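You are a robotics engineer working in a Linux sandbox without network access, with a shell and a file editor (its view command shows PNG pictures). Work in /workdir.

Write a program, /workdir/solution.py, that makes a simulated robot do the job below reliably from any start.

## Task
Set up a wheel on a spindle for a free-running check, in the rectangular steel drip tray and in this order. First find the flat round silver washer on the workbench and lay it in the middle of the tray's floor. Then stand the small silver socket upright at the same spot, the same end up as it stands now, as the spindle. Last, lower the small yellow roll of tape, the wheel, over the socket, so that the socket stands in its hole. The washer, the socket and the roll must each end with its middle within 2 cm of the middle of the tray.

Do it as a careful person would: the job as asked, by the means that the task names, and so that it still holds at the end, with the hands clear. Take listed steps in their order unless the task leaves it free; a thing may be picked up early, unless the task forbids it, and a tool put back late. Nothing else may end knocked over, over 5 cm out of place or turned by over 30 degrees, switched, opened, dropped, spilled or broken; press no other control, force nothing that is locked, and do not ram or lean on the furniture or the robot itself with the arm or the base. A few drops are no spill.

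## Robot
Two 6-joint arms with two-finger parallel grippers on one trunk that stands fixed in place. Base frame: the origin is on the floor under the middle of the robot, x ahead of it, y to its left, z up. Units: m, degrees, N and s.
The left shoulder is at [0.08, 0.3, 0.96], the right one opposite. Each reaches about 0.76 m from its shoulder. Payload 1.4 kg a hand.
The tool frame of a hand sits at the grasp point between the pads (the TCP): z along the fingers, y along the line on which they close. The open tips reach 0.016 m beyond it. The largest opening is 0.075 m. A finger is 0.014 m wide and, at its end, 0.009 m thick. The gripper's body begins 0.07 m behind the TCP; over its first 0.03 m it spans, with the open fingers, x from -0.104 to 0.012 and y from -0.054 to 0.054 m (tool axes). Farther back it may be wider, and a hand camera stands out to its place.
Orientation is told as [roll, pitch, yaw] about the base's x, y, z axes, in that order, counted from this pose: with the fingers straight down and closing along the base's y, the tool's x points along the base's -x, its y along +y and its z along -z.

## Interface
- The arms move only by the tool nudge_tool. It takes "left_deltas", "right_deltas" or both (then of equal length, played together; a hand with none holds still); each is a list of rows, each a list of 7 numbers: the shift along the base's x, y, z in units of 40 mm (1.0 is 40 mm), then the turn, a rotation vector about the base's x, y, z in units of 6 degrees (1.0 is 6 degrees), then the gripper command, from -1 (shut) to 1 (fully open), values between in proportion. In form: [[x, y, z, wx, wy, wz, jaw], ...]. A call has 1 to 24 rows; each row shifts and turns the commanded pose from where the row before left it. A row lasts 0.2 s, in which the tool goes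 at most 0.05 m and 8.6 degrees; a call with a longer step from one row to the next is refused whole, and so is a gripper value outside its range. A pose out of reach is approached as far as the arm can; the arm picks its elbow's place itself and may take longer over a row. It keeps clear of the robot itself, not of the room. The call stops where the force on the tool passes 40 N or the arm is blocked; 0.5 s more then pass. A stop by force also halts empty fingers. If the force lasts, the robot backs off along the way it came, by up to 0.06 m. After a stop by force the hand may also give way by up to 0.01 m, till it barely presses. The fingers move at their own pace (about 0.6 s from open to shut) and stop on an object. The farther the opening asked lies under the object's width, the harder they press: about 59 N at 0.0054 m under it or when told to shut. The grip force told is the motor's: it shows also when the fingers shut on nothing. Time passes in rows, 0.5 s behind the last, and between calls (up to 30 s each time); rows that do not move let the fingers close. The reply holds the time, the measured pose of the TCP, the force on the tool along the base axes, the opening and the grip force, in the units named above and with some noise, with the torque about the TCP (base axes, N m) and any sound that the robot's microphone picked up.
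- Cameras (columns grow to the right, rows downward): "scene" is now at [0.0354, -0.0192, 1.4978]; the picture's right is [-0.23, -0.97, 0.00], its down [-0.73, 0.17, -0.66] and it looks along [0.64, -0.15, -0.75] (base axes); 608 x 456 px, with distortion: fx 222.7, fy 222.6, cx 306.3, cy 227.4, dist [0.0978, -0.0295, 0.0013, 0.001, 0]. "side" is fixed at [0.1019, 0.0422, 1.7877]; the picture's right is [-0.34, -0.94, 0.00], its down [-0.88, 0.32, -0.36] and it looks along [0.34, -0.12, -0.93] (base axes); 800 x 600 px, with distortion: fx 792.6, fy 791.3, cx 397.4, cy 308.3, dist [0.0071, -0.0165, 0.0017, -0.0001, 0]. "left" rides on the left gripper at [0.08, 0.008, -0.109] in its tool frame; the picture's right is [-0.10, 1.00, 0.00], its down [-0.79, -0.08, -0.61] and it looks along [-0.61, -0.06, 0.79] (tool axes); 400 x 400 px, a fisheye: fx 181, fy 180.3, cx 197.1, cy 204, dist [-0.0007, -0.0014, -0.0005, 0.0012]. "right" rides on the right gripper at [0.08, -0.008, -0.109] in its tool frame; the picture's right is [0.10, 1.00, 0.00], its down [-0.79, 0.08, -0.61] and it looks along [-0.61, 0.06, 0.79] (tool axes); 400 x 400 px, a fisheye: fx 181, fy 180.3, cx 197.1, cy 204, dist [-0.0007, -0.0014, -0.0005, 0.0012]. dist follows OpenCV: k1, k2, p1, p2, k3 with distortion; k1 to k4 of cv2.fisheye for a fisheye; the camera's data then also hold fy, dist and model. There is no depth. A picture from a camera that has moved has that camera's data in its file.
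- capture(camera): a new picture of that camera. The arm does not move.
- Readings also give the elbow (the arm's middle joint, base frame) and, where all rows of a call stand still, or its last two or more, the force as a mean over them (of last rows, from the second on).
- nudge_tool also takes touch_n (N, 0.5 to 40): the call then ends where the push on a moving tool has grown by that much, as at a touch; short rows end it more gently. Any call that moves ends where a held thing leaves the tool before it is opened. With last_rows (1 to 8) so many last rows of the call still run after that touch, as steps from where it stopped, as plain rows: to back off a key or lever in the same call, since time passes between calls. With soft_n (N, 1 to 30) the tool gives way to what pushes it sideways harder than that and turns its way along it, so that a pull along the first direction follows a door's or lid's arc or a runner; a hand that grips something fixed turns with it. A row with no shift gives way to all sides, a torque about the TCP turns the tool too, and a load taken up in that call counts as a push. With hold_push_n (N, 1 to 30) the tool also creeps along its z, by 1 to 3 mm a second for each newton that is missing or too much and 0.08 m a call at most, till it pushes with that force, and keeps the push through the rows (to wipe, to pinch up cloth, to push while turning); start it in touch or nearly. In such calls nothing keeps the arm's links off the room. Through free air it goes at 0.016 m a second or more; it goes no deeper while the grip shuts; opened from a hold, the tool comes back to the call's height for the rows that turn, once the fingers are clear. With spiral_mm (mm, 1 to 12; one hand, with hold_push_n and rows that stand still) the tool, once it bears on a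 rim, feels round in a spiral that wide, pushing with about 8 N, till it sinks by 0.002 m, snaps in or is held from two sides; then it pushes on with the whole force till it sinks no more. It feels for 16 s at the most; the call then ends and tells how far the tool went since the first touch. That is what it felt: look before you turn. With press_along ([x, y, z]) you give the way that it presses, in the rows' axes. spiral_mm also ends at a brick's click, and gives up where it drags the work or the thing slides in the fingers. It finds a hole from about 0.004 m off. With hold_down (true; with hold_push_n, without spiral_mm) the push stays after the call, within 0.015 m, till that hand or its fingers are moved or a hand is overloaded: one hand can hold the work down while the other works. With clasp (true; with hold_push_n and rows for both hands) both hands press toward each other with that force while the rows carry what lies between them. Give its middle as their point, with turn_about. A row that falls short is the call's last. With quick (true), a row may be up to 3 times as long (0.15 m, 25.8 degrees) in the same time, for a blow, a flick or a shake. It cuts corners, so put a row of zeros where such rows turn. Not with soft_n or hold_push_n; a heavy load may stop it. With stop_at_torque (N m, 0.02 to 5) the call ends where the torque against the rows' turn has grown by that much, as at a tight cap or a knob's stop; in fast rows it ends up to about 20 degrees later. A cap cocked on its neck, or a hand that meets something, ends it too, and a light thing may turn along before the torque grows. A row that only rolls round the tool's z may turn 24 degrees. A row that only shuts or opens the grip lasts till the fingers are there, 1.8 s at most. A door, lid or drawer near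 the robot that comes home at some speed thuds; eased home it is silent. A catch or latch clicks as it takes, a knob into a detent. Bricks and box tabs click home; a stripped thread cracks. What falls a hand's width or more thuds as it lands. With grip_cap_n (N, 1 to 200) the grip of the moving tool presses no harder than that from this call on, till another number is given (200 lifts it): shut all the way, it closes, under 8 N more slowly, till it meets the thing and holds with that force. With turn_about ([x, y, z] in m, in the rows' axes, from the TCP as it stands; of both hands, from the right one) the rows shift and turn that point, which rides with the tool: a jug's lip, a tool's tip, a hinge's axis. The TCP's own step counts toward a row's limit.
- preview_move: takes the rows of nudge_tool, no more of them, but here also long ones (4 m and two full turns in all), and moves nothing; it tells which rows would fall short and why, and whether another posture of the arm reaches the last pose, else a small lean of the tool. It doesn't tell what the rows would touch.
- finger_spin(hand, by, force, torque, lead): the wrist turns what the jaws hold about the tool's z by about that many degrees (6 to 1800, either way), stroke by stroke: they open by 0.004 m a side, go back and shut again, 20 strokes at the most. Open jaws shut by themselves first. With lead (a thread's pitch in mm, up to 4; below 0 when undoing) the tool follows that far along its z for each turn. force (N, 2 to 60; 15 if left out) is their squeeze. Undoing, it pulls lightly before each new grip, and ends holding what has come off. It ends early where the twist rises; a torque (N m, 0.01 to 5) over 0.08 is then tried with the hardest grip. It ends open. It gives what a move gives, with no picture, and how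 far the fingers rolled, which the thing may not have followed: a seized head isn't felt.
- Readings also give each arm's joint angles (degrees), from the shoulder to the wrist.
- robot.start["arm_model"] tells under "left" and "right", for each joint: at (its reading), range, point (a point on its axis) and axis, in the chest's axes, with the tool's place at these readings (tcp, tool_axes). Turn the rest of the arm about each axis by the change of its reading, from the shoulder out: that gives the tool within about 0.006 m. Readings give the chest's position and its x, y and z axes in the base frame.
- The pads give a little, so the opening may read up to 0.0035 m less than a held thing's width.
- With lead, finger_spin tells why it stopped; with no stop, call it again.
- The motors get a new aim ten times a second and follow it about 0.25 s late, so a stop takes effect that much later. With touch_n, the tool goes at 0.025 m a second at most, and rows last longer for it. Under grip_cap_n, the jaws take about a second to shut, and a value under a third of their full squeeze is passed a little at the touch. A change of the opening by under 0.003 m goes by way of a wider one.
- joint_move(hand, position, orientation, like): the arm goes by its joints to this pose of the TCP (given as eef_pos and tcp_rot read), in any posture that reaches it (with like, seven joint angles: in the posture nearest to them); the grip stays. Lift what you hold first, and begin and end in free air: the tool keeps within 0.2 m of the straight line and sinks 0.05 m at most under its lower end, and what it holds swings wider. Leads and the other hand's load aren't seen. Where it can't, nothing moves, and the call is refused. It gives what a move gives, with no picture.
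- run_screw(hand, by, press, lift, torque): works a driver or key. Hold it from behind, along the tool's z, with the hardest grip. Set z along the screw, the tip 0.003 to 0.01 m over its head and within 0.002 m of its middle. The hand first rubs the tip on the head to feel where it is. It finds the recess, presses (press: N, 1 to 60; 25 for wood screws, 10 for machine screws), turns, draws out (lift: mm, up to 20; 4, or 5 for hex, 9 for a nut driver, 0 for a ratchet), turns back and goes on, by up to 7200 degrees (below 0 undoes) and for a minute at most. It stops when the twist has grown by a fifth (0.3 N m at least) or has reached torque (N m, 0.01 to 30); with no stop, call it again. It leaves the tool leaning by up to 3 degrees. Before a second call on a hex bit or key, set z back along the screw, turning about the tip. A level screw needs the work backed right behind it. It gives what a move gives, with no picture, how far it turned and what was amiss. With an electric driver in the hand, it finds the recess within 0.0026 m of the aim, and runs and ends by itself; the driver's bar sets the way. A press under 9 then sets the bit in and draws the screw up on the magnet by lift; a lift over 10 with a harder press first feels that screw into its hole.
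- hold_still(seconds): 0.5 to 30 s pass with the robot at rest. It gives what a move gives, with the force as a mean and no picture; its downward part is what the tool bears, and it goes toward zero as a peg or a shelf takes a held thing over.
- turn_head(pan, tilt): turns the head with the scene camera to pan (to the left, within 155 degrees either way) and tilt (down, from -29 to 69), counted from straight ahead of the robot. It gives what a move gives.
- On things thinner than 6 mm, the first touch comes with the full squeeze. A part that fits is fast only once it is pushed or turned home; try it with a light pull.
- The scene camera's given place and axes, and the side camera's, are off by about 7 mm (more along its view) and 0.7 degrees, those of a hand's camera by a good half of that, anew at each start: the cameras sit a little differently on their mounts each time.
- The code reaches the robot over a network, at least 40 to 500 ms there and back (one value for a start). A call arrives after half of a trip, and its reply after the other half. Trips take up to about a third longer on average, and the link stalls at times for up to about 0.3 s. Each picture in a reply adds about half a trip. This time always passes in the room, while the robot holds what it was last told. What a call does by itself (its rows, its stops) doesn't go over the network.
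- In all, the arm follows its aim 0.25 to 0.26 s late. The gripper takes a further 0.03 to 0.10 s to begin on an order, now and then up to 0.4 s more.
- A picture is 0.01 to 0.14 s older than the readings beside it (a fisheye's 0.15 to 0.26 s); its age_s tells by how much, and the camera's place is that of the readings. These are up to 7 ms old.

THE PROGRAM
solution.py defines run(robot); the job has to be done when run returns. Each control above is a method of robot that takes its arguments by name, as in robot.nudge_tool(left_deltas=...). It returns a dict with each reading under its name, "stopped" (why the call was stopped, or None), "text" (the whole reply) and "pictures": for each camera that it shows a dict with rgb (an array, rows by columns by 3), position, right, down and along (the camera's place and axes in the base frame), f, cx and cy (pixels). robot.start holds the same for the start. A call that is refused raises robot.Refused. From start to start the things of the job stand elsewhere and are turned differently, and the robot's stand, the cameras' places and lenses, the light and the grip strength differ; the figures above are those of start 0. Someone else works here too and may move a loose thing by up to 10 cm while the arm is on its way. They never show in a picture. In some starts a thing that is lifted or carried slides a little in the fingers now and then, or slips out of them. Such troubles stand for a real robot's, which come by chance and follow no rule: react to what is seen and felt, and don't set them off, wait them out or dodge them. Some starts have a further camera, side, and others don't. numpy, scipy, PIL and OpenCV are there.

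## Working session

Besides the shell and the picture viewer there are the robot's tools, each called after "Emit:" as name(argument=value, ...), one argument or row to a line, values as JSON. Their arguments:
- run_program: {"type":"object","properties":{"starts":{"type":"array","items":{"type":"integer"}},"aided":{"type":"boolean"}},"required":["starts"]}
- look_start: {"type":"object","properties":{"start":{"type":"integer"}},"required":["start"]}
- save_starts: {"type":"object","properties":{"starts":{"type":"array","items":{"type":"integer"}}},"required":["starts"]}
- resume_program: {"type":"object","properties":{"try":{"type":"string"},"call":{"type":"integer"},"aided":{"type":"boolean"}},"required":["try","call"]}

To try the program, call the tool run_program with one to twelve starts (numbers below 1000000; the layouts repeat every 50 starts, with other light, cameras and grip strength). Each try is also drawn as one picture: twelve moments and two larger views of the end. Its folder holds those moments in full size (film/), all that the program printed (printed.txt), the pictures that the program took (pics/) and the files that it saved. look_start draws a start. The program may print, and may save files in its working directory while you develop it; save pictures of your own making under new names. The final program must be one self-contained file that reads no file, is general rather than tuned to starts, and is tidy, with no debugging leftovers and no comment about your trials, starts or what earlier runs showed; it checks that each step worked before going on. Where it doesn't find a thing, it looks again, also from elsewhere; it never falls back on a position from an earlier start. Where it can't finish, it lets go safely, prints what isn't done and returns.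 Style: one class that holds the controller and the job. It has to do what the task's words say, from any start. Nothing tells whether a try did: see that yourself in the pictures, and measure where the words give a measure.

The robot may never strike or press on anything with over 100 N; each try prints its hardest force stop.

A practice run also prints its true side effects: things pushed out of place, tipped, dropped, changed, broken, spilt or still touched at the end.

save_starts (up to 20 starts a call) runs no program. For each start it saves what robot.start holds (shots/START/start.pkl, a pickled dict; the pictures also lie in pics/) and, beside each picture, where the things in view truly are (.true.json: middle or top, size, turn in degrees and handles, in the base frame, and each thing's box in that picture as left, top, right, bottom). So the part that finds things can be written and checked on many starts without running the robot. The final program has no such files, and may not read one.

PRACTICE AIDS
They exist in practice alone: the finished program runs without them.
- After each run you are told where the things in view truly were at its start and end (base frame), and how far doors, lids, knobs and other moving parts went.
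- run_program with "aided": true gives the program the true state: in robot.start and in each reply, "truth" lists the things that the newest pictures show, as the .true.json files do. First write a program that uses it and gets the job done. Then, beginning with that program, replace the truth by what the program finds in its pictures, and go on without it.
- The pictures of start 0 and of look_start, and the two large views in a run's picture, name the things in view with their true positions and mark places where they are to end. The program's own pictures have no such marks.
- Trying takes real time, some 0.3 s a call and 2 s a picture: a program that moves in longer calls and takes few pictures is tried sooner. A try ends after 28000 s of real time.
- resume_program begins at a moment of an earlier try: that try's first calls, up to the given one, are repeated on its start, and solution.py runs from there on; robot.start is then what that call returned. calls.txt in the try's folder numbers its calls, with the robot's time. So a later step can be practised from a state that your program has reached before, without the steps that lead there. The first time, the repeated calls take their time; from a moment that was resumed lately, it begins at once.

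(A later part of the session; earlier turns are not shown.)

```bash
cd /workdir && sed -n 1,380p s_job.py
```

```text
# ---------------------------------------------------------------- the controller and the job

class WheelJob:
    """Works in rounds, each of which picks or puts one part. A setback ends its round with a RuntimeError."""

    ROUNDS = 60
    RELAY_COST = 7.0

    def __init__(self, robot):
        self.robot = robot
        self.readings = robot.start
        self.arms = {hand: self.new_arm(hand) for hand in SHOULDERS}
        self.tray = self.bench = self.room = self.held = None
        self.parts = {}
        self.ruled_out = {name: [] for name in PARTS}
        self.failed_grips = []
        self.survey_due = True
        self.surveys = 0

    def new_arm(self, hand):
        """What is known of an arm: its camera's mount, the errors of its readings and the play left in its joints."""
        tcp, axes = self.reading(hand)
        view = make_view(self.robot.start["pictures"][hand])
        return SimpleNamespace(lens=(view["position"] - tcp) @ axes, lens_axes=view["axes"] @ axes, lens_support=0.0,
                               bias=np.zeros(3), twist=np.eye(3), corrected_at=None, slack=np.zeros(6),
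                               opening=FULL_OPENING, parked=False)

    # ---- moving

    def reading(self, hand):
        turned = Rotation.from_euler("xyz", self.readings[f"{hand}_tcp_rot"], degrees=True)
        return np.array(self.readings[f"{hand}_eef_pos"]), turned.as_matrix() @ FINGERS_DOWN

    def pose(self, hand):
        tcp, axes = self.reading(hand)
        return tcp + self.arms[hand].bias, axes @ self.arms[hand].twist

    def width(self, hand):
        return self.readings[f"{hand}_grip_width"]

    def play(self, hand, rows, **options):
        """Run rows of shift and turn."""
        arm = self.arms[hand]
        arm.parked = False
        jaw = 2 * arm.opening / FULL_OPENING - 1
        deltas = [[*(row[:3] / 0.04).tolist(), *(np.degrees(row[3:]) / 6).tolist(), jaw] for row in rows]
        for first in range(0, len(deltas), 24):
            self.readings = self.robot.nudge_tool(**{f"{hand}_deltas": deltas[first:first + 24]}, **options)
            if self.readings["stopped"]:
                arm.slack = np.zeros(6)
                raise RuntimeError(f"the {hand} arm {self.readings['stopped']}")

    def set_opening(self, hand, opening, squeeze=200):
        self.arms[hand].opening = opening
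        self.play(hand, [np.zeros(6)], grip_cap_n=squeeze)

    def within_reach(self, hand, target, axes):
        """The pose, drawn toward the shoulder and leant forward as far as the arm's length and the wrist's bend require."""
        arm, outward = self.arms[hand], unit((target - SHOULDERS[hand]) * [1, 1, 0])
        for _ in range(6):
            angles, stretch = arm_joints(hand, target - arm.bias, axes @ arm.twist.T)
            target = target - max(stretch - LONGEST_STRETCH, 0) * outward
            axes = turn(0.5 * max(angles[3] - JOINT_LIMITS[0], 0) * np.cross(outward, UP)) @ axes
        return target, axes

    def step(self, hand, target, axes):
        """One straight move. Its first row takes up the joints' friction, so that the others take effect in full."""
        arm, (tcp, now) = self.arms[hand], self.reading(hand)
        target, axes = self.within_reach(hand, target, axes)
        change = np.r_[target - arm.bias - tcp, rotvec_of(axes @ arm.twist.T @ now.T)]
        trials = np.vstack([np.zeros(6), change, 1e-4 * np.eye(6)])
        angles = arm_joints(hand, tcp + trials[:, :3], turn(trials[:, 3:]) @ now)[0]
        wanted, jacobian = angles[1] - angles[0], (angles[2:] - angles[0]).T / 1e-4
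        take_up = np.tanh(np.abs(wanted) / 0.003) * (np.sign(wanted) * JOINT_FRICTION - arm.slack)
        lead = np.linalg.lstsq(jacobian, take_up, rcond=1e-3)[0].clip(-0.025, 0.025)
        count = int(max(np.linalg.norm(change[:3]) / 0.03, np.linalg.norm(change[3:]) / 0.12)) + 1
        self.play(hand, [lead, *[change / count] * count, np.zeros(6)])
        made = arm_joints(hand, *self.reading(hand))[0] - angles[0]
        arm.slack = np.clip(arm.slack + take_up + wanted - made, -JOINT_FRICTION, JOINT_FRICTION)

    def move(self, hand, target, axes, within=0.002):
        """Move through free air, and correct until the pose is reached."""
        target, axes = self.within_reach(hand, target, axes)
        for _ in range(5):
            tcp, now = self.pose(hand)
            if np.linalg.norm((target - tcp) * [1, 1, 0.4]) < within and np.linalg.norm(rotvec_of(axes @ now.T)) < 6 * within:
                return
            self.step(hand, target, axes)
        if np.linalg.norm(target - self.pose(hand)[0]) > within + 0.01:
            raise RuntimeError(f"the {hand} hand did not get where it was sent")

    def sink(self, hand, target, axes, beyond):
        """Go down in short steps, to `beyond` under the target at most. Returns whether something holds the hand up."""
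        pressed = 0.0
        while True:
            height = self.pose(hand)[0][2] - target[2]
            if pressed > (0.007 if height < 0.004 else 0.014):
                self.play(hand, [np.r_[(pressed - 0.003) * UP, 0, 0, 0]])
                return True
            if height + beyond < 0.001:
                return False
            stride = min(np.clip(height / 2, 0.003, 0.009), max(height + beyond, 0.002))
            self.step(hand, target + (height - stride) * UP, axes)
            shortfall = stride - (height - (self.pose(hand)[0][2] - target[2]))
            pressed = pressed + shortfall if shortfall > stride / 2 else 0.0

    def lift(self, hand, height):
        tcp, axes = self.pose(hand)
        self.step(hand, tcp + height * UP, axes)

    def rise(self, hand):
        """Go straight up until the fingers, and what they hold, are well over the tray's rim."""
        height = BENCH_Z + HOVER + 0.023 - self.pose(hand)[0][2]
        if height > 0.012:
            self.lift(hand, height)

    def park(self, hand):
        """Swing an arm out to the side, clear of the work and of the head's view."""
        if not self.arms[hand].parked:
            self.rise(hand)
            heading = np.sign(SHOULDERS[hand][1]) * 0.95
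            self.step(hand, SHOULDERS[hand] + yaw_matrix(heading) @ [0.33, 0, 0.03], tool_axes(heading, 0.35))
            self.arms[hand].parked = True

    def travel(self, hand, target, axes):
        for other in SHOULDERS:
            if other != hand:
                self.park(other)
        self.rise(hand)
        self.move(hand, target, axes, 0.005)

    # ---- the lie of the land

    def wall_distance(self, points):
        """Level distance to the tray's wall, negative inside."""
        over = np.abs((points - self.tray.centre) @ self.tray.rotation)[..., :2] - TRAY_HALF
        return np.linalg.norm(np.maximum(over, 0), axis=-1) + np.minimum(over.max(-1), 0)

    def on_ground(self, points):
        return points * [1, 1, 0] + (BENCH_Z + TRAY_FLOOR * (self.wall_distance(points) < 0))[..., None] * UP

    def resting(self, name, points, up):
        """Where a part's middle is when it rests at these points."""
        height = np.full(np.shape(points)[:-1], half_height(name, up))
        if name == "socket" and "washer" in self.parts:
            height += PARTS["washer"].height * (level_distance(points, self.parts["washer"].middle) < PARTS["washer"].radius)
        return self.on_ground(points) + height[..., None] * UP

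    def possible(self, name, points):
        """Those of the points where a part may yet be found."""
        walls = self.wall_distance(points)
        on_bench = map_value(distance_to(self.bench), points) < PARTS[name].radius + 0.025
        points = points[(np.abs(walls) > 0.006) & (on_bench | (walls < 0.08))]
        for other, part in self.parts.items():
            if other != name and self.wall_distance(part.middle) > 0:
                points = points[level_distance(points, part.middle) > PARTS[other].radius + 0.006]
        for point in self.ruled_out[name]:
            points = points[level_distance(points, point) > 0.02]
        return points

    def goal(self, name):
        """Where a part belongs: on the last part stacked in the tray, a little toward the tray's middle."""
        below = [self.parts[other].middle for other in earlier_parts(name) if self.in_place(other)]
        away = (below[-1] - self.tray.centre) * [1, 1, 0] if below else np.zeros(3)
        return self.resting(name, self.tray.centre + away - unit(away) * min(np.linalg.norm(away) / 3, 0.003), UP)

    def in_place(self, name):
        part = self.parts.get(name)
        if part is None or not part.sure or is_lying(part.up):
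            return False
        goal = self.goal(name)
        return (level_distance(part.middle, goal) < PARTS[name].leeway and level_distance(part.middle, self.tray.centre) < 0.018
                and part.middle[2] < goal[2] + 0.008)

    # ---- looking with the head

    def survey(self):
        """Find the tray, the bare bench and the missing parts with the scene camera, each time from another head pose."""
        for hand in SHOULDERS:
            self.park(hand)
        pan, tilt = HEAD_POSES[self.surveys % len(HEAD_POSES)]
        self.surveys += 1
        self.robot.turn_head(pan=pan, tilt=tilt)
        view = make_view(self.robot.capture(camera="scene")["pictures"]["scene"])
        fit = search_tray(view)
        if fit.support < 0.7:
            raise RuntimeError("the tray is not to be seen")
        rotation = yaw_matrix(bearing(fit.rotation[:, 0]))
        righted = rotation @ fit.rotation.T
        centre = view["position"] + righted @ (fit.centre - view["position"])
        lift = (BENCH_Z - centre[2]) * UP
        view = dict(view, position=view["position"] + lift, axes=view["axes"] @ righted.T)
        self.move_tray(centre + lift, rotation)
        self.bench = bare_bench(view, self.tray)
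        for name in reversed(PARTS):
            if name not in self.parts and not (self.held and self.held.name == name):
                self.guess(name, self.likeliest_place(view, name))
        bodies = [tray_body(self.tray, 0.015)] + [part_body(name, p.middle, p.up, 0.015) for name, p in self.parts.items()]
        self.room = distance_to(clutter(hide(view, bodies), self.bench))
        self.survey_due = False

    def move_tray(self, centre, rotation):
        """Take over the tray's new pose, for the parts in it too."""
        if self.tray:
            if rotation[:, 0] @ self.tray.rotation[:, 0] < 0:
                rotation = rotation * [-1, -1, 1]
            for part in self.parts.values():
                if self.wall_distance(part.middle) < 0:
                    part.middle = centre + rotation @ self.tray.rotation.T @ (part.middle - self.tray.centre)
        self.tray = SimpleNamespace(centre=centre, rotation=rotation)

    def guess(self, name, point):
        if point is not None:
            self.parts[name] = SimpleNamespace(middle=self.resting(name, point, UP), up=UP, sure=False, sighted=None)

    def rule_out(self, name):
        self.ruled_out[name].append(self.parts.pop(name).middle)

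    def likeliest_place(self, view, name):
        """The place on the bare bench or in the tray that looks most like the part, or None."""
        places = grid(np.arange(0.28, 0.86, 0.003), np.arange(-0.65, 0.65, 0.003), [BENCH_Z])
        places = self.on_ground(self.possible(name, places))
        scores = shade_scores(view, name, places)
        best = best_apart(scores, places, 8, 0.03)
        bare = [map_value(self.bench, places[i] + ring(PARTS[name].radius + 0.035, 0, 16)).mean() for i in best]
        merits = scores[best] + 0.3 * np.maximum(bare, 0.5 * (self.wall_distance(places[best]) < 0.08))
        return places[best[merits.argmax()]] if merits.max() > 0.8 else None

    def unsearched_place(self, name):
        """The place nearest to the tray's middle where no hand has looked for the part yet, or None."""
        places = self.tray.centre + grid(np.arange(-0.25, 0.26, 0.05), np.arange(-0.6, 0.61, 0.05), [0])
        reach = np.min([level_distance(places, shoulder) for shoulder in SHOULDERS.values()], 0)
        walls = self.wall_distance(places)
        places = places[(reach < 0.6) & ((walls < -0.07) | (walls > 0.04) & map_value(self.bench, places))]
        for point in self.ruled_out[name]:
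            places = places[level_distance(places, point) > 0.11]
        return places[level_distance(places, self.tray.centre).argmin()] if len(places) else None

    # ---- looking with a hand

    def hand_view(self, hand, view):
        """The picture as taken from the hand's corrected pose, without the hand itself."""
        arm, (tcp, axes) = self.arms[hand], self.pose(hand)
        view = dict(view, position=tcp + axes @ arm.lens, axes=arm.lens_axes @ axes.T)
        return hide(view, hand_bodies(tcp, axes, self.width(hand)))

    def look(self, hand, touching=False):
        """Take a picture with a hand. The fingers in it place the camera; the tray, and a touch of the ground, place the hand."""
        arm = self.arms[hand]
        picture = make_view(self.robot.capture(camera=hand)["pictures"][hand])
        if arm.lens_support < 0.75 and not self.held:
            fit = fit_fingers(dict(picture, position=arm.lens, axes=arm.lens_axes), self.width(hand))
            if fit.support > max(arm.lens_support, 0.45):
                arm.lens, arm.lens_support = arm.lens - fit.centre, fit.support
        tray_seen = self.correct_by_tray(hand, hide(self.hand_view(hand, picture), self.held_bodies()))
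        if touching:
            self.correct_by_touch(hand)
        height_doubt = 0.0004 if touching else 0.001 if tray_seen else 0.007
        return dict(self.hand_view(hand, picture), hand=hand, tray_seen=tray_seen, doubt=height_doubt)

    def correct_by_tray(self, hand, view):
        """Returns whether the view shows the tray. The readings' errors change most as the base and the wrist swing."""
        arm, (tcp, axes) = self.arms[hand], self.pose(hand)
        if view["position"][2] < BENCH_Z + TRAY_HEIGHT + 0.025:
            return False
        joints = arm_joints(hand, *self.reading(hand))[0]
        swung = np.inf if arm.corrected_at is None else np.abs((joints - arm.corrected_at) * [1, 0.3, 0.3, 0.3, 1, 1]).max()
        spread = np.minimum(np.array([0.002] * 3 + [0.008] * 3) * (1 + 5 * swung), [0.012, 0.012, 0.006] + [0.06] * 3)
        fit = track_tray(view, self.tray, tcp, spread)
        if fit.support < 0.65 or fit.shown < 0.3:
            return False
        righted = self.tray.rotation @ fit.rotation.T
        arm.bias = arm.bias + self.tray.centre + righted @ (tcp - fit.centre) - tcp
        arm.twist, arm.corrected_at = self.reading(hand)[1].T @ righted @ axes, joints
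        return True

    def correct_by_touch(self, hand):
        tcp, axes = self.pose(hand)
        height = (FINGER_END @ axes[2]).min() + tcp[2] - self.on_ground(tcp)[2]
        if abs(height) > 0.012:
            self.survey_due = True
            raise RuntimeError(f"the {hand} hand met something on its way down")
        self.arms[hand].bias = self.arms[hand].bias - height * UP

    def level(self, hand):
        """Learn how the hand truly lies from a look at the whole tray."""
        toward = self.tray.centre - SHOULDERS[hand]
        heading, reach = bearing(toward), min(np.hypot(*toward[:2]) - 0.03, 0.48)
        for swivel in (0, 0.4, -0.4):
            self.travel(hand, SHOULDERS[hand] + yaw_matrix(heading) @ [reach, 0, 0.01], tool_axes(heading + swivel, 0.42))
            if self.look(hand)["tray_seen"]:
                return
        self.survey_due = True
        raise RuntimeError("the tray is not where it was")

    def wall_hides(self, view, name, middle):
        line = np.linspace(view["position"], middle - PARTS[name].height / 4 * UP, 80)
        return ((np.abs(self.wall_distance(line)) < 0.005) & (line[:, 2] < BENCH_Z + TRAY_HEIGHT)).any()

    def without_others(self, view, name, depth=0.0):
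        """The view without what is held, and without the parts that stand before this one or up to `depth` behind it."""
        middle, eye = self.parts[name].middle, view["position"]
        others = [part_body(other, part.middle, part.up, 0.003) for other, part in self.parts.items()
                  if level_distance(part.middle, middle) > 0.02 and level_distance(part.middle, eye) < level_distance(middle, eye) + depth]
        return hide(view, others + self.held_bodies())

    def find(self, view, name, points, attitudes, least=0.36):
        """The fit of a part that rests at one of these points, or None. The first attitude is the likeliest."""
        scales = np.array([1.0] if view["tray_seen"] else [0.84, 0.92, 1, 1.08, 1.16])[:, None, None]

        def fit_for(ups):
            middles = view["position"] + scales * (self.resting(name, points, ups[0]) - view["position"])
            return fit_part(view, name, middles.reshape(-1, 3), ups)

        best = likeliest_fit(map(fit_for, attitudes if len(points) else []))
        return best if best and best.quality > least else None

    def locate(self, view, name, fit, planes):
        """Put a part where a fit shows it. It rests on the ground, so what its height is off by is the hand's error."""
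        part, arm = self.parts[name], self.arms[view["hand"]]
        rest = self.resting(name, fit.centre, part.up)
        middle = on_ray(view, fit, planes + [(UP, rest, view["doubt"])])
        error = (middle - rest) * UP
        arm.bias, part.middle, part.sighted = arm.bias - error, middle - error, part.sighted - error

    def sight(self, view, name, within):
        """Look for a part within that distance of where it is expected, and then farther off. Returns whether it is seen."""
        part, attitudes = self.parts[name], [UPRIGHT, LEANING, LYING] if name == "socket" else [UPRIGHT]
        near, far = disc(part.middle, within), self.possible(name, disc(part.middle, 0.13, 0.002))
        fit = (self.find(self.without_others(view, name), name, near, attitudes, 0.36)
               or self.find(self.without_others(view, name, 0.15), name, far, attitudes, 0.42))
        if fit:
            part.up = socket_top(view, fit) if is_lying(fit.rotation[:, 2]) else UP
            part.sighted, part.sure = np.array([view["position"], fit.centre]), True
            self.locate(view, name, fit, [])
        return fit is not None

    def follow(self, view, name):
        """Measure a part from nearer by, crossing this line of sight with the first. Returns whether it is still there."""
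        part, view = self.parts[name], self.without_others(view, name)
        if self.wall_hides(view, name, part.middle):
            return True
        sight_axes = frame(unit(view["position"] - part.middle), UP).T
        windows = [grid(across, across, range(-18, 19, 6)) / 1000 for across in (range(-4, 5), range(-11, 12))]
        fit = likeliest_fit(fit_part(view, name, part.middle + shifts @ sight_axes, [part.up]) for shifts in windows)
        if fit.quality > 0.36:
            eye, seen = part.sighted
            self.locate(view, name, fit, [(frame(unit(eye - seen), UP)[:, 0], seen, 0.002)])
        return fit.quality > 0.36

    def held_pose(self):
        tcp, axes = self.pose(self.held.hand)
        return tcp + axes @ self.held.offset, axes @ self.held.up

    def held_bodies(self):
        return [part_body(self.held.name, *self.held_pose(), 0.003)] if self.held else []

    def holding(self):
        return self.width(self.held.hand) > self.arms[self.held.hand].opening + 0.003

    def check_hold(self, view):
        """Make sure that the part is still in the fingers. The roll has to pass over the socket, so see how it sits there."""
        held, (tcp, axes) = self.held, self.pose(self.held.hand)
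        if not self.holding():
            raise RuntimeError(f"the {held.name} is not in the fingers")
        gripped = tcp + axes @ held.gripped
        if held.name == "tape" and not self.wall_hides(view, held.name, gripped):
            slides = np.arange(-0.018, 0.0181, 0.002)
            fit = fit_part(view, held.name, gripped + grid(slides, [0], slides) @ axes.T, [axes @ held.up])
            if fit.quality > 0.42:
                ray = unit(fit.centre - view["position"])
                doubt = 0.002 + np.linalg.norm(np.cross(fit.centre - gripped, ray))
                held.offset = (on_ray(view, fit, [(ray, gripped, doubt)]) - tcp) @ axes * [1, 0, 1]

    # ---- planning

    def pose_costs(self, hand, name, middles, swivels):
        """The cost of holding a part at each of these middles, for each lean and each swivel off the line from the shoulder."""
```

```bash
cd /workdir && sed -n 381,900p s_job.py
```

```text
        axes = tool_axes(bearing(middles - SHOULDERS[hand])[:, None, None] + swivels + 0 * LEANS[:, None], LEANS[:, None])
        tcp = grip_position(name, middles[:, None, None], axes)
        balls = hand_balls(PARTS[name].opening)
        points = tcp[..., None, :] + balls[:, :3] @ np.swapaxes(axes, -1, -2)
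        heights = points[..., 2] - BENCH_Z
        gaps = np.hypot(self.wall_distance(points), np.maximum(heights - TRAY_HEIGHT, 0))
        gaps[..., -1] = np.minimum(gaps[..., -1], heights[..., -1] + 0.008)
        for other, part in self.parts.items():
            if other not in (name, "washer"):
                beside = np.maximum(level_distance(points, part.middle) - PARTS[other].radius, 0)
                gaps = np.minimum(gaps, np.hypot(beside, np.maximum(heights - PARTS[other].height, 0)))
        gap = (gaps - balls[:, 3]).min(-1)
        room = (np.hypot(map_value(self.room, points), np.maximum(heights - CLUTTER_HEIGHT, 0)) - balls[:, 3]).min(-1)
        angles, stretch = arm_joints(hand, tcp + 0.03 * UP - self.arms[hand].bias, axes @ self.arms[hand].twist.T)
        costs = ((np.maximum(0.025 - gap, 0) / 0.007) ** 2 + (np.clip(0.02 - room, 0, 0.03) / 0.017) ** 2
                 + (np.maximum(stretch - 0.457, 0) / 0.02) ** 2 + (np.maximum(stretch - LONGEST_STRETCH, 0) / 0.002) ** 2
                 + (swivels / 0.7) ** 2 + ((LEANS[:, None] - 0.38) / 0.35) ** 2)
        costs[(gap < 0.002) | (stretch > LONGEST_STRETCH + 0.02) | (np.abs(angles[..., 3:]) > JOINT_LIMITS).any(-1)] = np.inf
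        return costs

    def grips(self, name):
        """The ways to take a part, each with its cost and the part's `up` in the tool frame. Those that failed cost more."""
        if self.held:
            yield SimpleNamespace(cost=0.0, hand=self.held.hand, axes=None, up=self.held.up)
            return
        part = self.parts[name]
        for hand, shoulder in SHOULDERS.items():
            outward = bearing(part.middle - shoulder)
            along_part = bearing(np.array([part.up, -part.up]) @ yaw_matrix(outward))
            for swivels in along_part[:, None] if is_lying(part.up) else [SWIVELS]:
                for lean, costs in zip(LEANS, self.pose_costs(hand, name, part.middle[None], swivels)[0]):
                    axes = tool_axes(outward + swivels, lean)
                    costs = costs + sum(2 * ((axes * failed).sum((1, 2)) > 2.95) for failed in self.failed_grips)
                    best = axes[costs.argmin()]
                    yield SimpleNamespace(cost=costs.min(), hand=hand, axes=best, up=part.up @ best)

    def free_places(self, name):
        """Places on the bare bench where a part may be set down for a while."""
        places = grid(np.arange(0.3, 0.7, 0.03), np.arange(-0.45, 0.45, 0.03), [BENCH_Z])
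        places = places[map_value(distance_to(~self.bench), places) > PARTS[name].radius + 0.02]
        for other, part in self.parts.items():
            if other != name:
                places = places[level_distance(places, part.middle) > 0.08]
        return self.resting(name, places, UP)

    def route(self, name, into_tray):
        """How to take a part and where to put it.

        It goes straight into the tray if that is easy, else to a place from which either hand can take it on.
        A lying socket is stood up by leaning the hand, after it has been laid in a direction that allows for that.
        """
        grips = [grip for grip in self.grips(name) if np.isfinite(grip.cost)]
        goal, best = self.goal(name)[None], SimpleNamespace(cost=np.inf)
        for stops in (goal, np.vstack([goal, self.free_places(name)])):
            costs = {hand: self.pose_costs(hand, name, stops, SWIVELS) for hand in SHOULDERS}
            by_lean = np.array([each.min(-1) for each in costs.values()])
            onward = np.minimum((by_lean + by_lean[:, :1]).min((0, 2)), 100) + self.RELAY_COST
            onward[0] = 0 if into_tray else np.inf
            for grip in grips:
                ups = tool_axes(0 * LEANS, LEANS) @ grip.up
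                tilts = np.arccos(np.clip(ups[:, 2], -1, 1))
                standing = np.where(tilts < min(4 * PARTS[name].slant, 0.5), (tilts / PARTS[name].slant) ** 2, np.inf)
                after = (standing + onward[:, None])[..., None] + 0 * SWIVELS
                for lean in np.flatnonzero(np.abs(ups[:, 2]) < 0.04):
                    after[1:, lean] = costs[grip.hand][1:, 0 if ups[lean, 0] > 0 else -1] + 6 * self.RELAY_COST
                total = grip.cost + costs[grip.hand] + after
                if total.min() < best.cost:
                    stop, lean, swivel = np.unravel_index(total.argmin(), total.shape)
                    heading = bearing(stops[stop] - SHOULDERS[grip.hand]) + SWIVELS[swivel]
                    best = SimpleNamespace(cost=total.min(), hand=grip.hand, pick_axes=grip.axes, into_tray=stop == 0,
                                           place=stops[stop], put_axes=tool_axes(heading, LEANS[lean]))
            if best.cost < self.RELAY_COST:
                break
        if np.isinf(best.cost):
            if not self.held:
                self.rule_out(name)
            raise RuntimeError(f"there is no way to move the {name} from where it seems to be")
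        return best

    # ---- picking and putting

    def pick(self, name, route):
        hand, axes, part = route.hand, route.pick_axes, self.parts[name]
        planned = SimpleNamespace(**vars(part))

        def over(height):
            return grip_position(name, part.middle, axes) + height * UP

        def measure(touching=False):
            if not self.follow(self.look(hand, touching), name):
                raise RuntimeError(f"the {name} is no longer where it was")

        self.set_opening(hand, PARTS[name].opening)
        self.travel(hand, over(HOVER), axes)
        view = self.look(hand)
        if name != "tape" and "tape" in self.parts and level_distance(self.parts["tape"].middle, part.middle) < 0.12:
            self.sight(view, "tape", 0.04)
        if not self.sight(view, name, 0.04):
            self.rule_out(name)
            raise RuntimeError(f"the {name} is not where it was expected")
        if level_distance(part.middle, planned.middle) > 0.018 or part.up @ planned.up < 0.98 or self.in_place(name) and not planned.sure:
            return
        clear = half_height(name, part.up) - PARTS[name].grip + 0.012
        to_ground = name == "washer"
        self.move(hand, over(clear + 0.005), axes, 0.003)
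        measure()
        for _ in range(4):
            self.move(hand, over(clear), axes)
            touching = self.sink(hand, over(0), axes, 0.012 * to_ground) and to_ground
            measure(touching)
            miss = (over(0) - self.pose(hand)[0]) @ frame(UP, axes[:, 1])
            if touching == to_ground and (np.abs(miss) < [0.005, PARTS[name].aim, 0.005]).all():
                break
            self.lift(hand, clear)
        else:
            self.failed_grips.append(axes)
            raise RuntimeError(f"the fingers did not come down around the {name}")
        tcp, now = self.pose(hand)
        offset = (self.parts.pop(name).middle - tcp) @ now * [1, 0, 1]
        self.held = SimpleNamespace(name=name, hand=hand, gripped=offset, offset=offset, up=part.up @ now)
        self.set_opening(hand, 2 * PARTS[name].radius - 0.011, PARTS[name].squeeze)
        if abs(self.width(hand) + 0.001 - 2 * PARTS[name].radius) > 0.003:
            self.failed_grips.append(axes)
            self.release()
            raise RuntimeError(f"the fingers missed the {name}")
        self.failed_grips.clear()
        self.rise(hand)
        self.check_hold(self.look(hand))

    def put(self, route):
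        name, hand, axes, place = self.held.name, route.hand, route.put_axes, route.place
        below = earlier_parts(name) if route.into_tray else []

        def over(height):
            return self.resting(name, place, axes @ self.held.up) + height * UP - axes @ self.held.offset

        def miss():
            return self.held_pose()[0] - self.resting(name, place, axes @ self.held.up)

        self.travel(hand, over(HOVER), axes)
        view = self.look(hand)
        self.check_hold(view)
        if route.into_tray:
            if not view["tray_seen"]:
                self.survey_due = True
                raise RuntimeError("the tray is not where it was")
            if below and self.sight(view, below[-1], 0.015) and not self.in_place(below[-1]):
                raise RuntimeError(f"the {below[-1]} has left its place")
            place = self.goal(name)
        clear = PARTS["socket"].height + 0.02 if "socket" in below else min(PARTS[name].height + 0.012, 0.026)
        self.move(hand, over(clear), axes, 0.003)
        self.check_hold(self.look(hand))
        for allowed in (0.004, 0.005, 0.007):
            self.move(hand, over(clear), axes)
            if name == "washer":
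                self.sink(hand, over(0.001), axes, 0)
            elif not self.sink(hand, over(0) - CREEP * np.cross(axes[:, 1], UP), axes, 0.014):
                raise RuntimeError(f"the {name} did not meet the ground")
            if miss()[2] > 0.024:
                raise RuntimeError(f"the {name} came down on something else")
            if np.hypot(*miss()[:2]) < allowed or not route.into_tray:
                break
            clear = miss()[2] + 0.01
            self.lift(hand, 0.01)
        else:
            raise RuntimeError(f"the {name} keeps coming down off its place")
        view = self.release()
        if "socket" in below:
            socket = self.parts["socket"]
            socket.sure = self.find(view, "socket", disc(socket.middle, 0.01), [UPRIGHT]) is not None

    def release(self):
        """Open the fingers, lift them and see where the part is. Returns that view."""
        name, hand = self.held.name, self.held.hand
        self.guess(name, self.held_pose()[0])
        self.held = None
        self.set_opening(hand, PARTS[name].opening)
        self.rise(hand)
        view = self.look(hand)
        if not self.sight(view, name, 0.015):
            del self.parts[name]
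        return view

    # ---- the job

    def next_part(self):
        """The part to move now, and whether it is due in the tray. Later parts that are in the way go first."""
        due = next(name for name in PARTS if not self.in_place(name))
        in_the_way = [name for name in PARTS if due in earlier_parts(name) and name in self.parts
                      and level_distance(self.parts[name].middle, self.tray.centre) < PARTS[name].radius + 0.04]
        name = self.held.name if self.held else in_the_way[-1] if in_the_way else due
        return name, name == due and not in_the_way

    def work(self):
        """One round."""
        if self.held and not self.holding():
            self.release()
        if self.survey_due:
            return self.survey()
        name, into_tray = self.next_part()
        if not self.held and name not in self.parts:
            self.survey()
            if name not in self.parts:
                self.guess(name, self.unsearched_place(name))
            if name not in self.parts:
                self.ruled_out[name].clear()
                raise RuntimeError(f"the {name} is not to be seen")
        route = self.route(name, into_tray)
        if self.held:
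            self.put(route)
        elif self.arms[route.hand].corrected_at is None:
            self.level(route.hand)
        else:
            self.pick(name, route)

    def put_aside(self):
        if self.held and self.holding():
            self.put(self.route(self.held.name, False))

    def let_go(self):
        """Lower what is still held until it rests on something, and open the fingers."""
        if self.held:
            tcp, axes = self.pose(self.held.hand)
            self.sink(self.held.hand, self.on_ground(tcp) + 0.02 * UP, axes, 0.014)
            self.release()

    def attempt(self, action, *arguments):
        try:
            action(*arguments)
        except (RuntimeError, self.robot.Refused) as setback:
            print(f"Setback: {setback}.")

    def run(self):
        for _ in range(self.ROUNDS):
            if all(map(self.in_place, PARTS)):
                break
            self.attempt(self.work)
        self.attempt(self.put_aside)
        self.attempt(self.let_go)
        for hand in SHOULDERS:
            self.attempt(self.park, hand)
        left = [name for name in PARTS if not self.in_place(name)]
        print(f"Not done. Not in place: {', '.join(left)}." if left else "The wheel is on its spindle.")


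def run(robot):
    WheelJob(robot).run()
```

```bash
cd /workdir && cat dbg.py && cat x_lay.py && cat lg.sh && cat ov.py && ls runs | tail -40 && cat fo.py | head -50
```

```text
# ================= development layer =================
import pickle as _pk, traceback as _tb, copy as _cp
np.set_printoptions(precision=1,suppress=True,linewidth=220,sign=' ',floatmode='fixed')
_TN={'washer':'washer','socket':'socket','tape':'insulating tape'}
class _Rob:
    def __init__(s,r): s.r=r; s.start=r.start; s.Refused=r.Refused; s.truth=None; s.shots=[]; s.job=None; s.n=0; s.last={}
    def __getattr__(s,k):
        f=getattr(s.r,k)
        def g(**a):
            s.n+=1; r=f(**a)
            if k=='capture':
                s.truth=r.get('truth')
                for t in s.truth or []: s.last[t['name']]=t
                s.shots.append(dict(cam=a['camera'],pic=r['pictures'][a['camera']],st={k:v for k,v in s.job.readings.items() if k not in('pictures','truth','arm_model')},truth=s.truth,call=s.n,tag=s.job.tag,before=s.job.snap()))
            elif 'sound' in r.get('text',''): print('   SOUND',[l for l in r['text'].split('\n') if 'sound' in l])
            return r
        return g
class Dbg(WheelJob):
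    ROUNDS=26
    tag=''
    def snap(s): return _cp.deepcopy(dict(arms=s.arms,tray=s.tray,parts=s.parts,held=s.held,ruled_out=s.ruled_out))
    def say(s,*a): _log.append(' '.join(map(str,(f"[{s.robot.n:3d}]",)+a)))
    def terr(s,name,mid):
        t=[t for t in s.robot.truth or [] if t['name']==_TN[name]]; tr=s.robot.last.get('drip tray')
        if not t or tr is None or mid is None: return ''
        t=t[0]; a=np.radians(tr['yaw']); b=bearing(s.tray.rotation[:,0]); d=(b-a+np.pi/2)%np.pi-np.pi/2
        p=yaw_matrix(d)@(np.array(t['centre'])-[*tr.get('top',tr.get('centre'))[:2],.85])+s.tray.centre
        return f"err {(mid-p)*1e3} tilt {t.get('tilt')}"
    def survey(s):
        s.tag='survey'; super().survey(); s.say('survey tray',s.tray.centre*1e3,np.degrees(bearing(s.tray.rotation[:,0])).round(1))
        for n,p in s.parts.items():
            if not p.sure: s.say('   ',n,p.middle*1e3,s.terr(n,p.middle))
    def look(s,h,touching=False):
        b=s.arms[h].bias[2]; _last['track_tray']=None
        v=super().look(h,touching); a=s.arms[h]; s.robot.shots[-1]['after']=s.snap(); s.robot.shots[-1]['doubt']=v['doubt']; f=_last.get('track_tray')
        s.say(f'#{len(s.robot.shots)-1}',h[0],s.pose(h)[0]*1e3,'b',a.bias*1e3,'tw',np.degrees(rotvec_of(a.twist)),f'w {s.width(h)*1e3:.1f}',f'tray {f.support:.2f} {f.shown:.2f}' if f else '',f'TOUCH {(a.bias[2]-b)*1e3:.1f}' if touching else ''); return v
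    def sight(s,v,n,within):
        _q.clear(); r=super().sight(v,n,within); p=s.parts[n]
        s.say(f'    {n} r{within} q',' '.join(f'{x:.2f}' for x in _q),'' if r else 'NONE',p.middle*1e3,f'LYING {np.degrees(bearing(p.up)):.0f}' if is_lying(p.up) else '',s.terr(n,p.middle)); return r
    def follow(s,v,n):
        _q.clear(); r=super().follow(v,n); p=s.parts[n]
        s.say(f'    {n} follow q',' '.join(f'{x:.2f}' for x in _q),'' if r else 'NONE',p.middle*1e3,s.terr(n,p.middle)); return r
    def check_hold(s,v):
        _q.clear(); super().check_hold(v)
        s.say(f'    held q',' '.join(f'{x:.2f}' for x in _q),'off',s.held.offset[::2]*1e3,s.terr(s.held.name,s.held_pose()[0]))
    def route(s,n,t):
        r=super().route(n,t)
        hl=lambda A:'-' if A is None else f'{np.degrees(bearing(np.cross(A[:,1],UP))):.0f}/{np.degrees(np.arctan2(-A[2,0],-A[2,2])):.0f}'
        s.say(f'route {n} {r.hand} cost {r.cost:.1f} head/lean {hl(r.pick_axes)} {hl(r.put_axes)}','tray' if r.into_tray else f'RELAY {r.place*1e3}'); return r
    def step(s,h,t,A):
        p=s.pose(h)[0]; super().step(h,t,A); q,Q=s.pose(h)
        _steps.append((s.robot.n,h,t-p,q-t,rotvec_of(Q@A.T),s.readings[h+'_contact_force'],s.tag))
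    def sink(s,h,t,A,b):
        k=len(_steps); r=super().sink(h,t,A,b); s.say(f'  sink {r} at',(s.pose(h)[0]-t)*1e3,'short',np.array([x[3][2] for x in _steps[k:]])*1e3); return r
    def play(s,h,rows,**o):
        b=s.reading(h)
        try: super().play(h,rows,**o)
        finally: _plays.append((s.robot.n,h,np.array(rows),b,s.reading(h),s.readings[h+'_contact_force'],s.readings[h+'_torque'],s.readings['stopped'],s.tag))
    def set_opening(s,h,o,q=200):
        super().set_opening(h,o,q)
        if q<200: s.say(f'  shut: w {s.width(h)*1e3:.1f} F {s.readings[h+"_gripper_force"]}')
    def pick(s,n,*a): s.tag='pick '+n; super().pick(n,*a)
    def put(s,*a): s.tag='put '+s.held.name; super().put(*a)
    def level(s,h): s.tag='level'; super().level(h)
_log=[]; _print=print; _said=[]
def print(*a):
    t=' '.join(map(str,a)); _log.append(t)
    if _said.count(t)<2: _print(t)
    _said.append(t)
_last={}; _steps=[]; _plays=[]; _q=[]
def _wrap(n):
    f=globals()[n]
    def g(*a,**k):
        _last[n]=f(*a,**k)
        if n=='fit_part': _q.append(_last[n].quality)
        return _last[n]
    globals()[n]=g
for _n in('track_tray','fit_part'): _wrap(_n)
def run(robot):
    r=_Rob(robot); j=Dbg(r); r.job=j
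    try: j.run()
    except Exception: print(_tb.format_exc())
    finally: open('log.txt','w').write('\n'.join(_log)); _pk.dump(dict(shots=r.shots,steps=_steps,plays=_plays),open('shots.pkl','wb'))
class Exp(Dbg):
    def run(s):
        s.survey(); h='left'; s.level(h); n='socket'
        for _ in range(4):
            p=s.parts[n]; out=bearing(p.middle-SHOULDERS[h])
            c=s.pose_costs(h,n,p.middle[None],SWIVELS)[0][list(np.degrees(LEANS).round()).index(48)]
            s.attempt(s.pick,n,SimpleNamespace(hand=h,pick_axes=tool_axes(out+SWIVELS[c.argmin()],np.radians(48))))
            if s.held: break
        P=s.free_places(n); d=level_distance(P,SHOULDERS[h]); room=map_value(distance_to(~s.bench),P)
        tp=level_distance(P,s.parts['tape'].middle)
        place=P[(np.abs(d-.38)*2-np.minimum(room,.05)-np.minimum(tp,.15)-np.minimum(s.wall_distance(P),.15)).argmin()]
        out=bearing(place-SHOULDERS[h]); way=1 if s.tray.centre[0]*1e4%2<1 else -1
        s.put(SimpleNamespace(hand=h,put_axes=tool_axes(out+way*1.5,np.radians(-24)),place=place,into_tray=False))
        print('laid toward',np.degrees(out+way*1.5)); s.tag=f'top {out+way*1.5:.3f}'
        t=[t for t in s.robot.truth if t['name']=='socket'][0]; tr=s.robot.last['drip tray']
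        a=np.radians(tr['yaw']); b=bearing(s.tray.rotation[:,0]); d=(b-a+np.pi/2)%np.pi-np.pi/2
        m=yaw_matrix(d)@(np.array(t['centre'])-[*tr.get('top',tr.get('centre'))[:2],.85])+s.tray.centre
        s.parts[n]=SimpleNamespace(middle=m,up=yaw_matrix(out+way*1.5)[:,0],sure=True,sighted=None)
        for sw in way*np.array([1.75,1.5,1.2,0.6,0,-0.6,-1.2,-1.5,-1.75]):
            for lean,ht in ((-16,.05),(12,.05),(24,.05),(36,.08)) if abs(sw)>1 else ((24,.08),):
                A=tool_axes(out+sw,np.radians(lean))
                s.attempt(s.step,h,grip_position(n,m,A)+ht*UP,A); s.look(h)
Dbg=Exp
# compact log: lg.sh run from to
sed -n "$2,$3p" runs/$1*/log.txt | sed -E 's/ tw \[[^]]*\]//; s/ +/ /g; s/\[ /[/g' | cut -c1-130
# ov.py scale run ids... : full pictures with the believed tray / parts drawn in
import sys,cv2,copy,numpy as np
from types import SimpleNamespace as NS
from sv import shots
import sol as S
def job_of(s,key='after'):
    j=S.WheelJob.__new__(S.WheelJob); st=copy.deepcopy(s.get(key) or s['before'])
    if 'spots' in st:
        st['parts']={n:NS(middle=p+S.PARTS[n].height/2*S.UP,up=S.UP,sure=True) for n,p in st.pop('spots').items() if p is not None}
        st['ruled_out']={n:[] for n in S.PARTS}
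    j.__dict__.update(st); j.readings=s['st']
    if j.held and not hasattr(j.held,'up'):
        j.held.up=S.UP@j.pose(j.held.hand)[1]; j.held.offset=j.held.offset+j.held.up*S.PARTS[j.held.name].height/2; j.parts.pop(j.held.name)
    return j
def dots(im,uv,k,col):
    for p in uv: cv2.circle(im,tuple(np.round(((p+.5)*k-.5)*8).astype(int).clip(-1e5,1e5).astype(int).tolist()),8,col,-1,cv2.LINE_AA,3)
def part_px(v,n,m,up):
    F=S.frame(up,v['position']-m); return S.project(v,S.part_outline(n,(v['position']-m)@F)['points']@F.T+m)
def drawn(s,k,key='after'):
    j=job_of(s,key); v=S.make_view(s['pic'])
    im=cv2.resize(s['pic']['rgb'],None,fx=k,fy=k,interpolation=cv2.INTER_CUBIC)
    if s['cam'] in j.arms:
        v=j.hand_view(s['cam'],v); t=j.tray
        o=S.tray_outline((v['position']-t.centre)@t.rotation); P=o['points']@t.rotation.T+t.centre
        dots(im,S.project(v,P[o['weight']==1]),k,(255,0,0))
        for n,p in j.parts.items(): dots(im,part_px(v,n,p.middle,p.up)[::3],k,(0,255,0))
        if j.held: dots(im,part_px(v,j.held.name,*j.held_pose())[::3],k,(0,200,255))
    return im
if __name__=='__main__':
    k,H=(list(map(float,sys.argv[1].split(':')))+[0])[:2]; ims=[]
    for a in sys.argv[2:]:
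        if '_' in a: r=a; sh=shots(r)['shots']; continue
        im=drawn(sh[int(a)],k); im=im[int((175-H)*k):int((175+H)*k),int((198-H)*k):int((198+H)*k)].copy() if H else im; cv2.putText(im,f"{r} {a} {sh[int(a)]['tag']}",(3,14),0,0.5,(255,255,0),1); ims.append(im)
    n=min(len(ims),int(1650/ims[0].shape[1]))
    while len(ims)%n: ims.append(ims[0]*0)
    cv2.imwrite('v/a.png',np.vstack([np.hstack(ims[i:i+n]) for i in range(0,len(ims),n)])[...,::-1])
013_start6
014_start11
014_start2
014_start4
014_start5
014_start8
014_start9
015_start13
015_start21
015_start23
015_start24
015_start30
015_start31
015_start8
016_start0
016_start1
016_start3
016_start30
016_start31
016_start6
016_start7
016_start8
017_start10
017_start12
017_start14
017_start15
017_start16
017_start17
017_start18
017_start19
017_start20
017_start22
017_start30
017_start8
018_start0
018_start10
018_start14
018_start16
018_start20
018_start3
# follow: narrow against wide window
from hd import *
import re
rows=[]
for k,i,s,tr in all_shots(14):
    log=open(f'runs/{k}/log.txt').read().split('\n')
    n=[a for a,l in enumerate(log) if f' #{i} ' in l]
    if not n or 'follow' not in log[n[0]+1]: continue
    name=log[n[0]+1].split(']')[1].split()[0]
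    j=job_of(s); v=j.hand_view(s['cam'],S.make_view(s['pic'])); p=j.parts[name]
    if j.wall_hides(v,name,p.middle): continue
    F=S.frame(S.unit(v['position']-p.middle),S.UP); out=[]
    for r in (.004,.011):
        ac=np.arange(-r,r+1e-4,.001)
        f=S.fit_part(v,name,p.middle+S.grid(ac,ac,np.arange(-.018,.019,.006))@F.T,[p.up]); 
        ray=f.centre-v['position']; d=(ray/(-ray@F[:,2])*np.linalg.norm(p.middle-v['position']))@F
        out.append((f.quality,d[0]*1e3,d[1]*1e3,f.support))
    m,_=true_mid(j,s,name,tr); rows.append((name,)+out[0]+out[1])
    if np.hypot(out[0][1]-out[1][1],out[0][2]-out[1][2])>1 or out[1][0]<.45 or np.hypot(*out[1][1:3])>5: print(k,i,name,'touch' if s['doubt']<5e-4 else '','narrow %.2f (%.1f %.1f) s%.2f'%out[0],'wide %.2f (%.1f %.1f) s%.2f'%out[1],'true',None if m is None else ((m-p.middle)@F*1e3)[:2])
print(len(rows))
```

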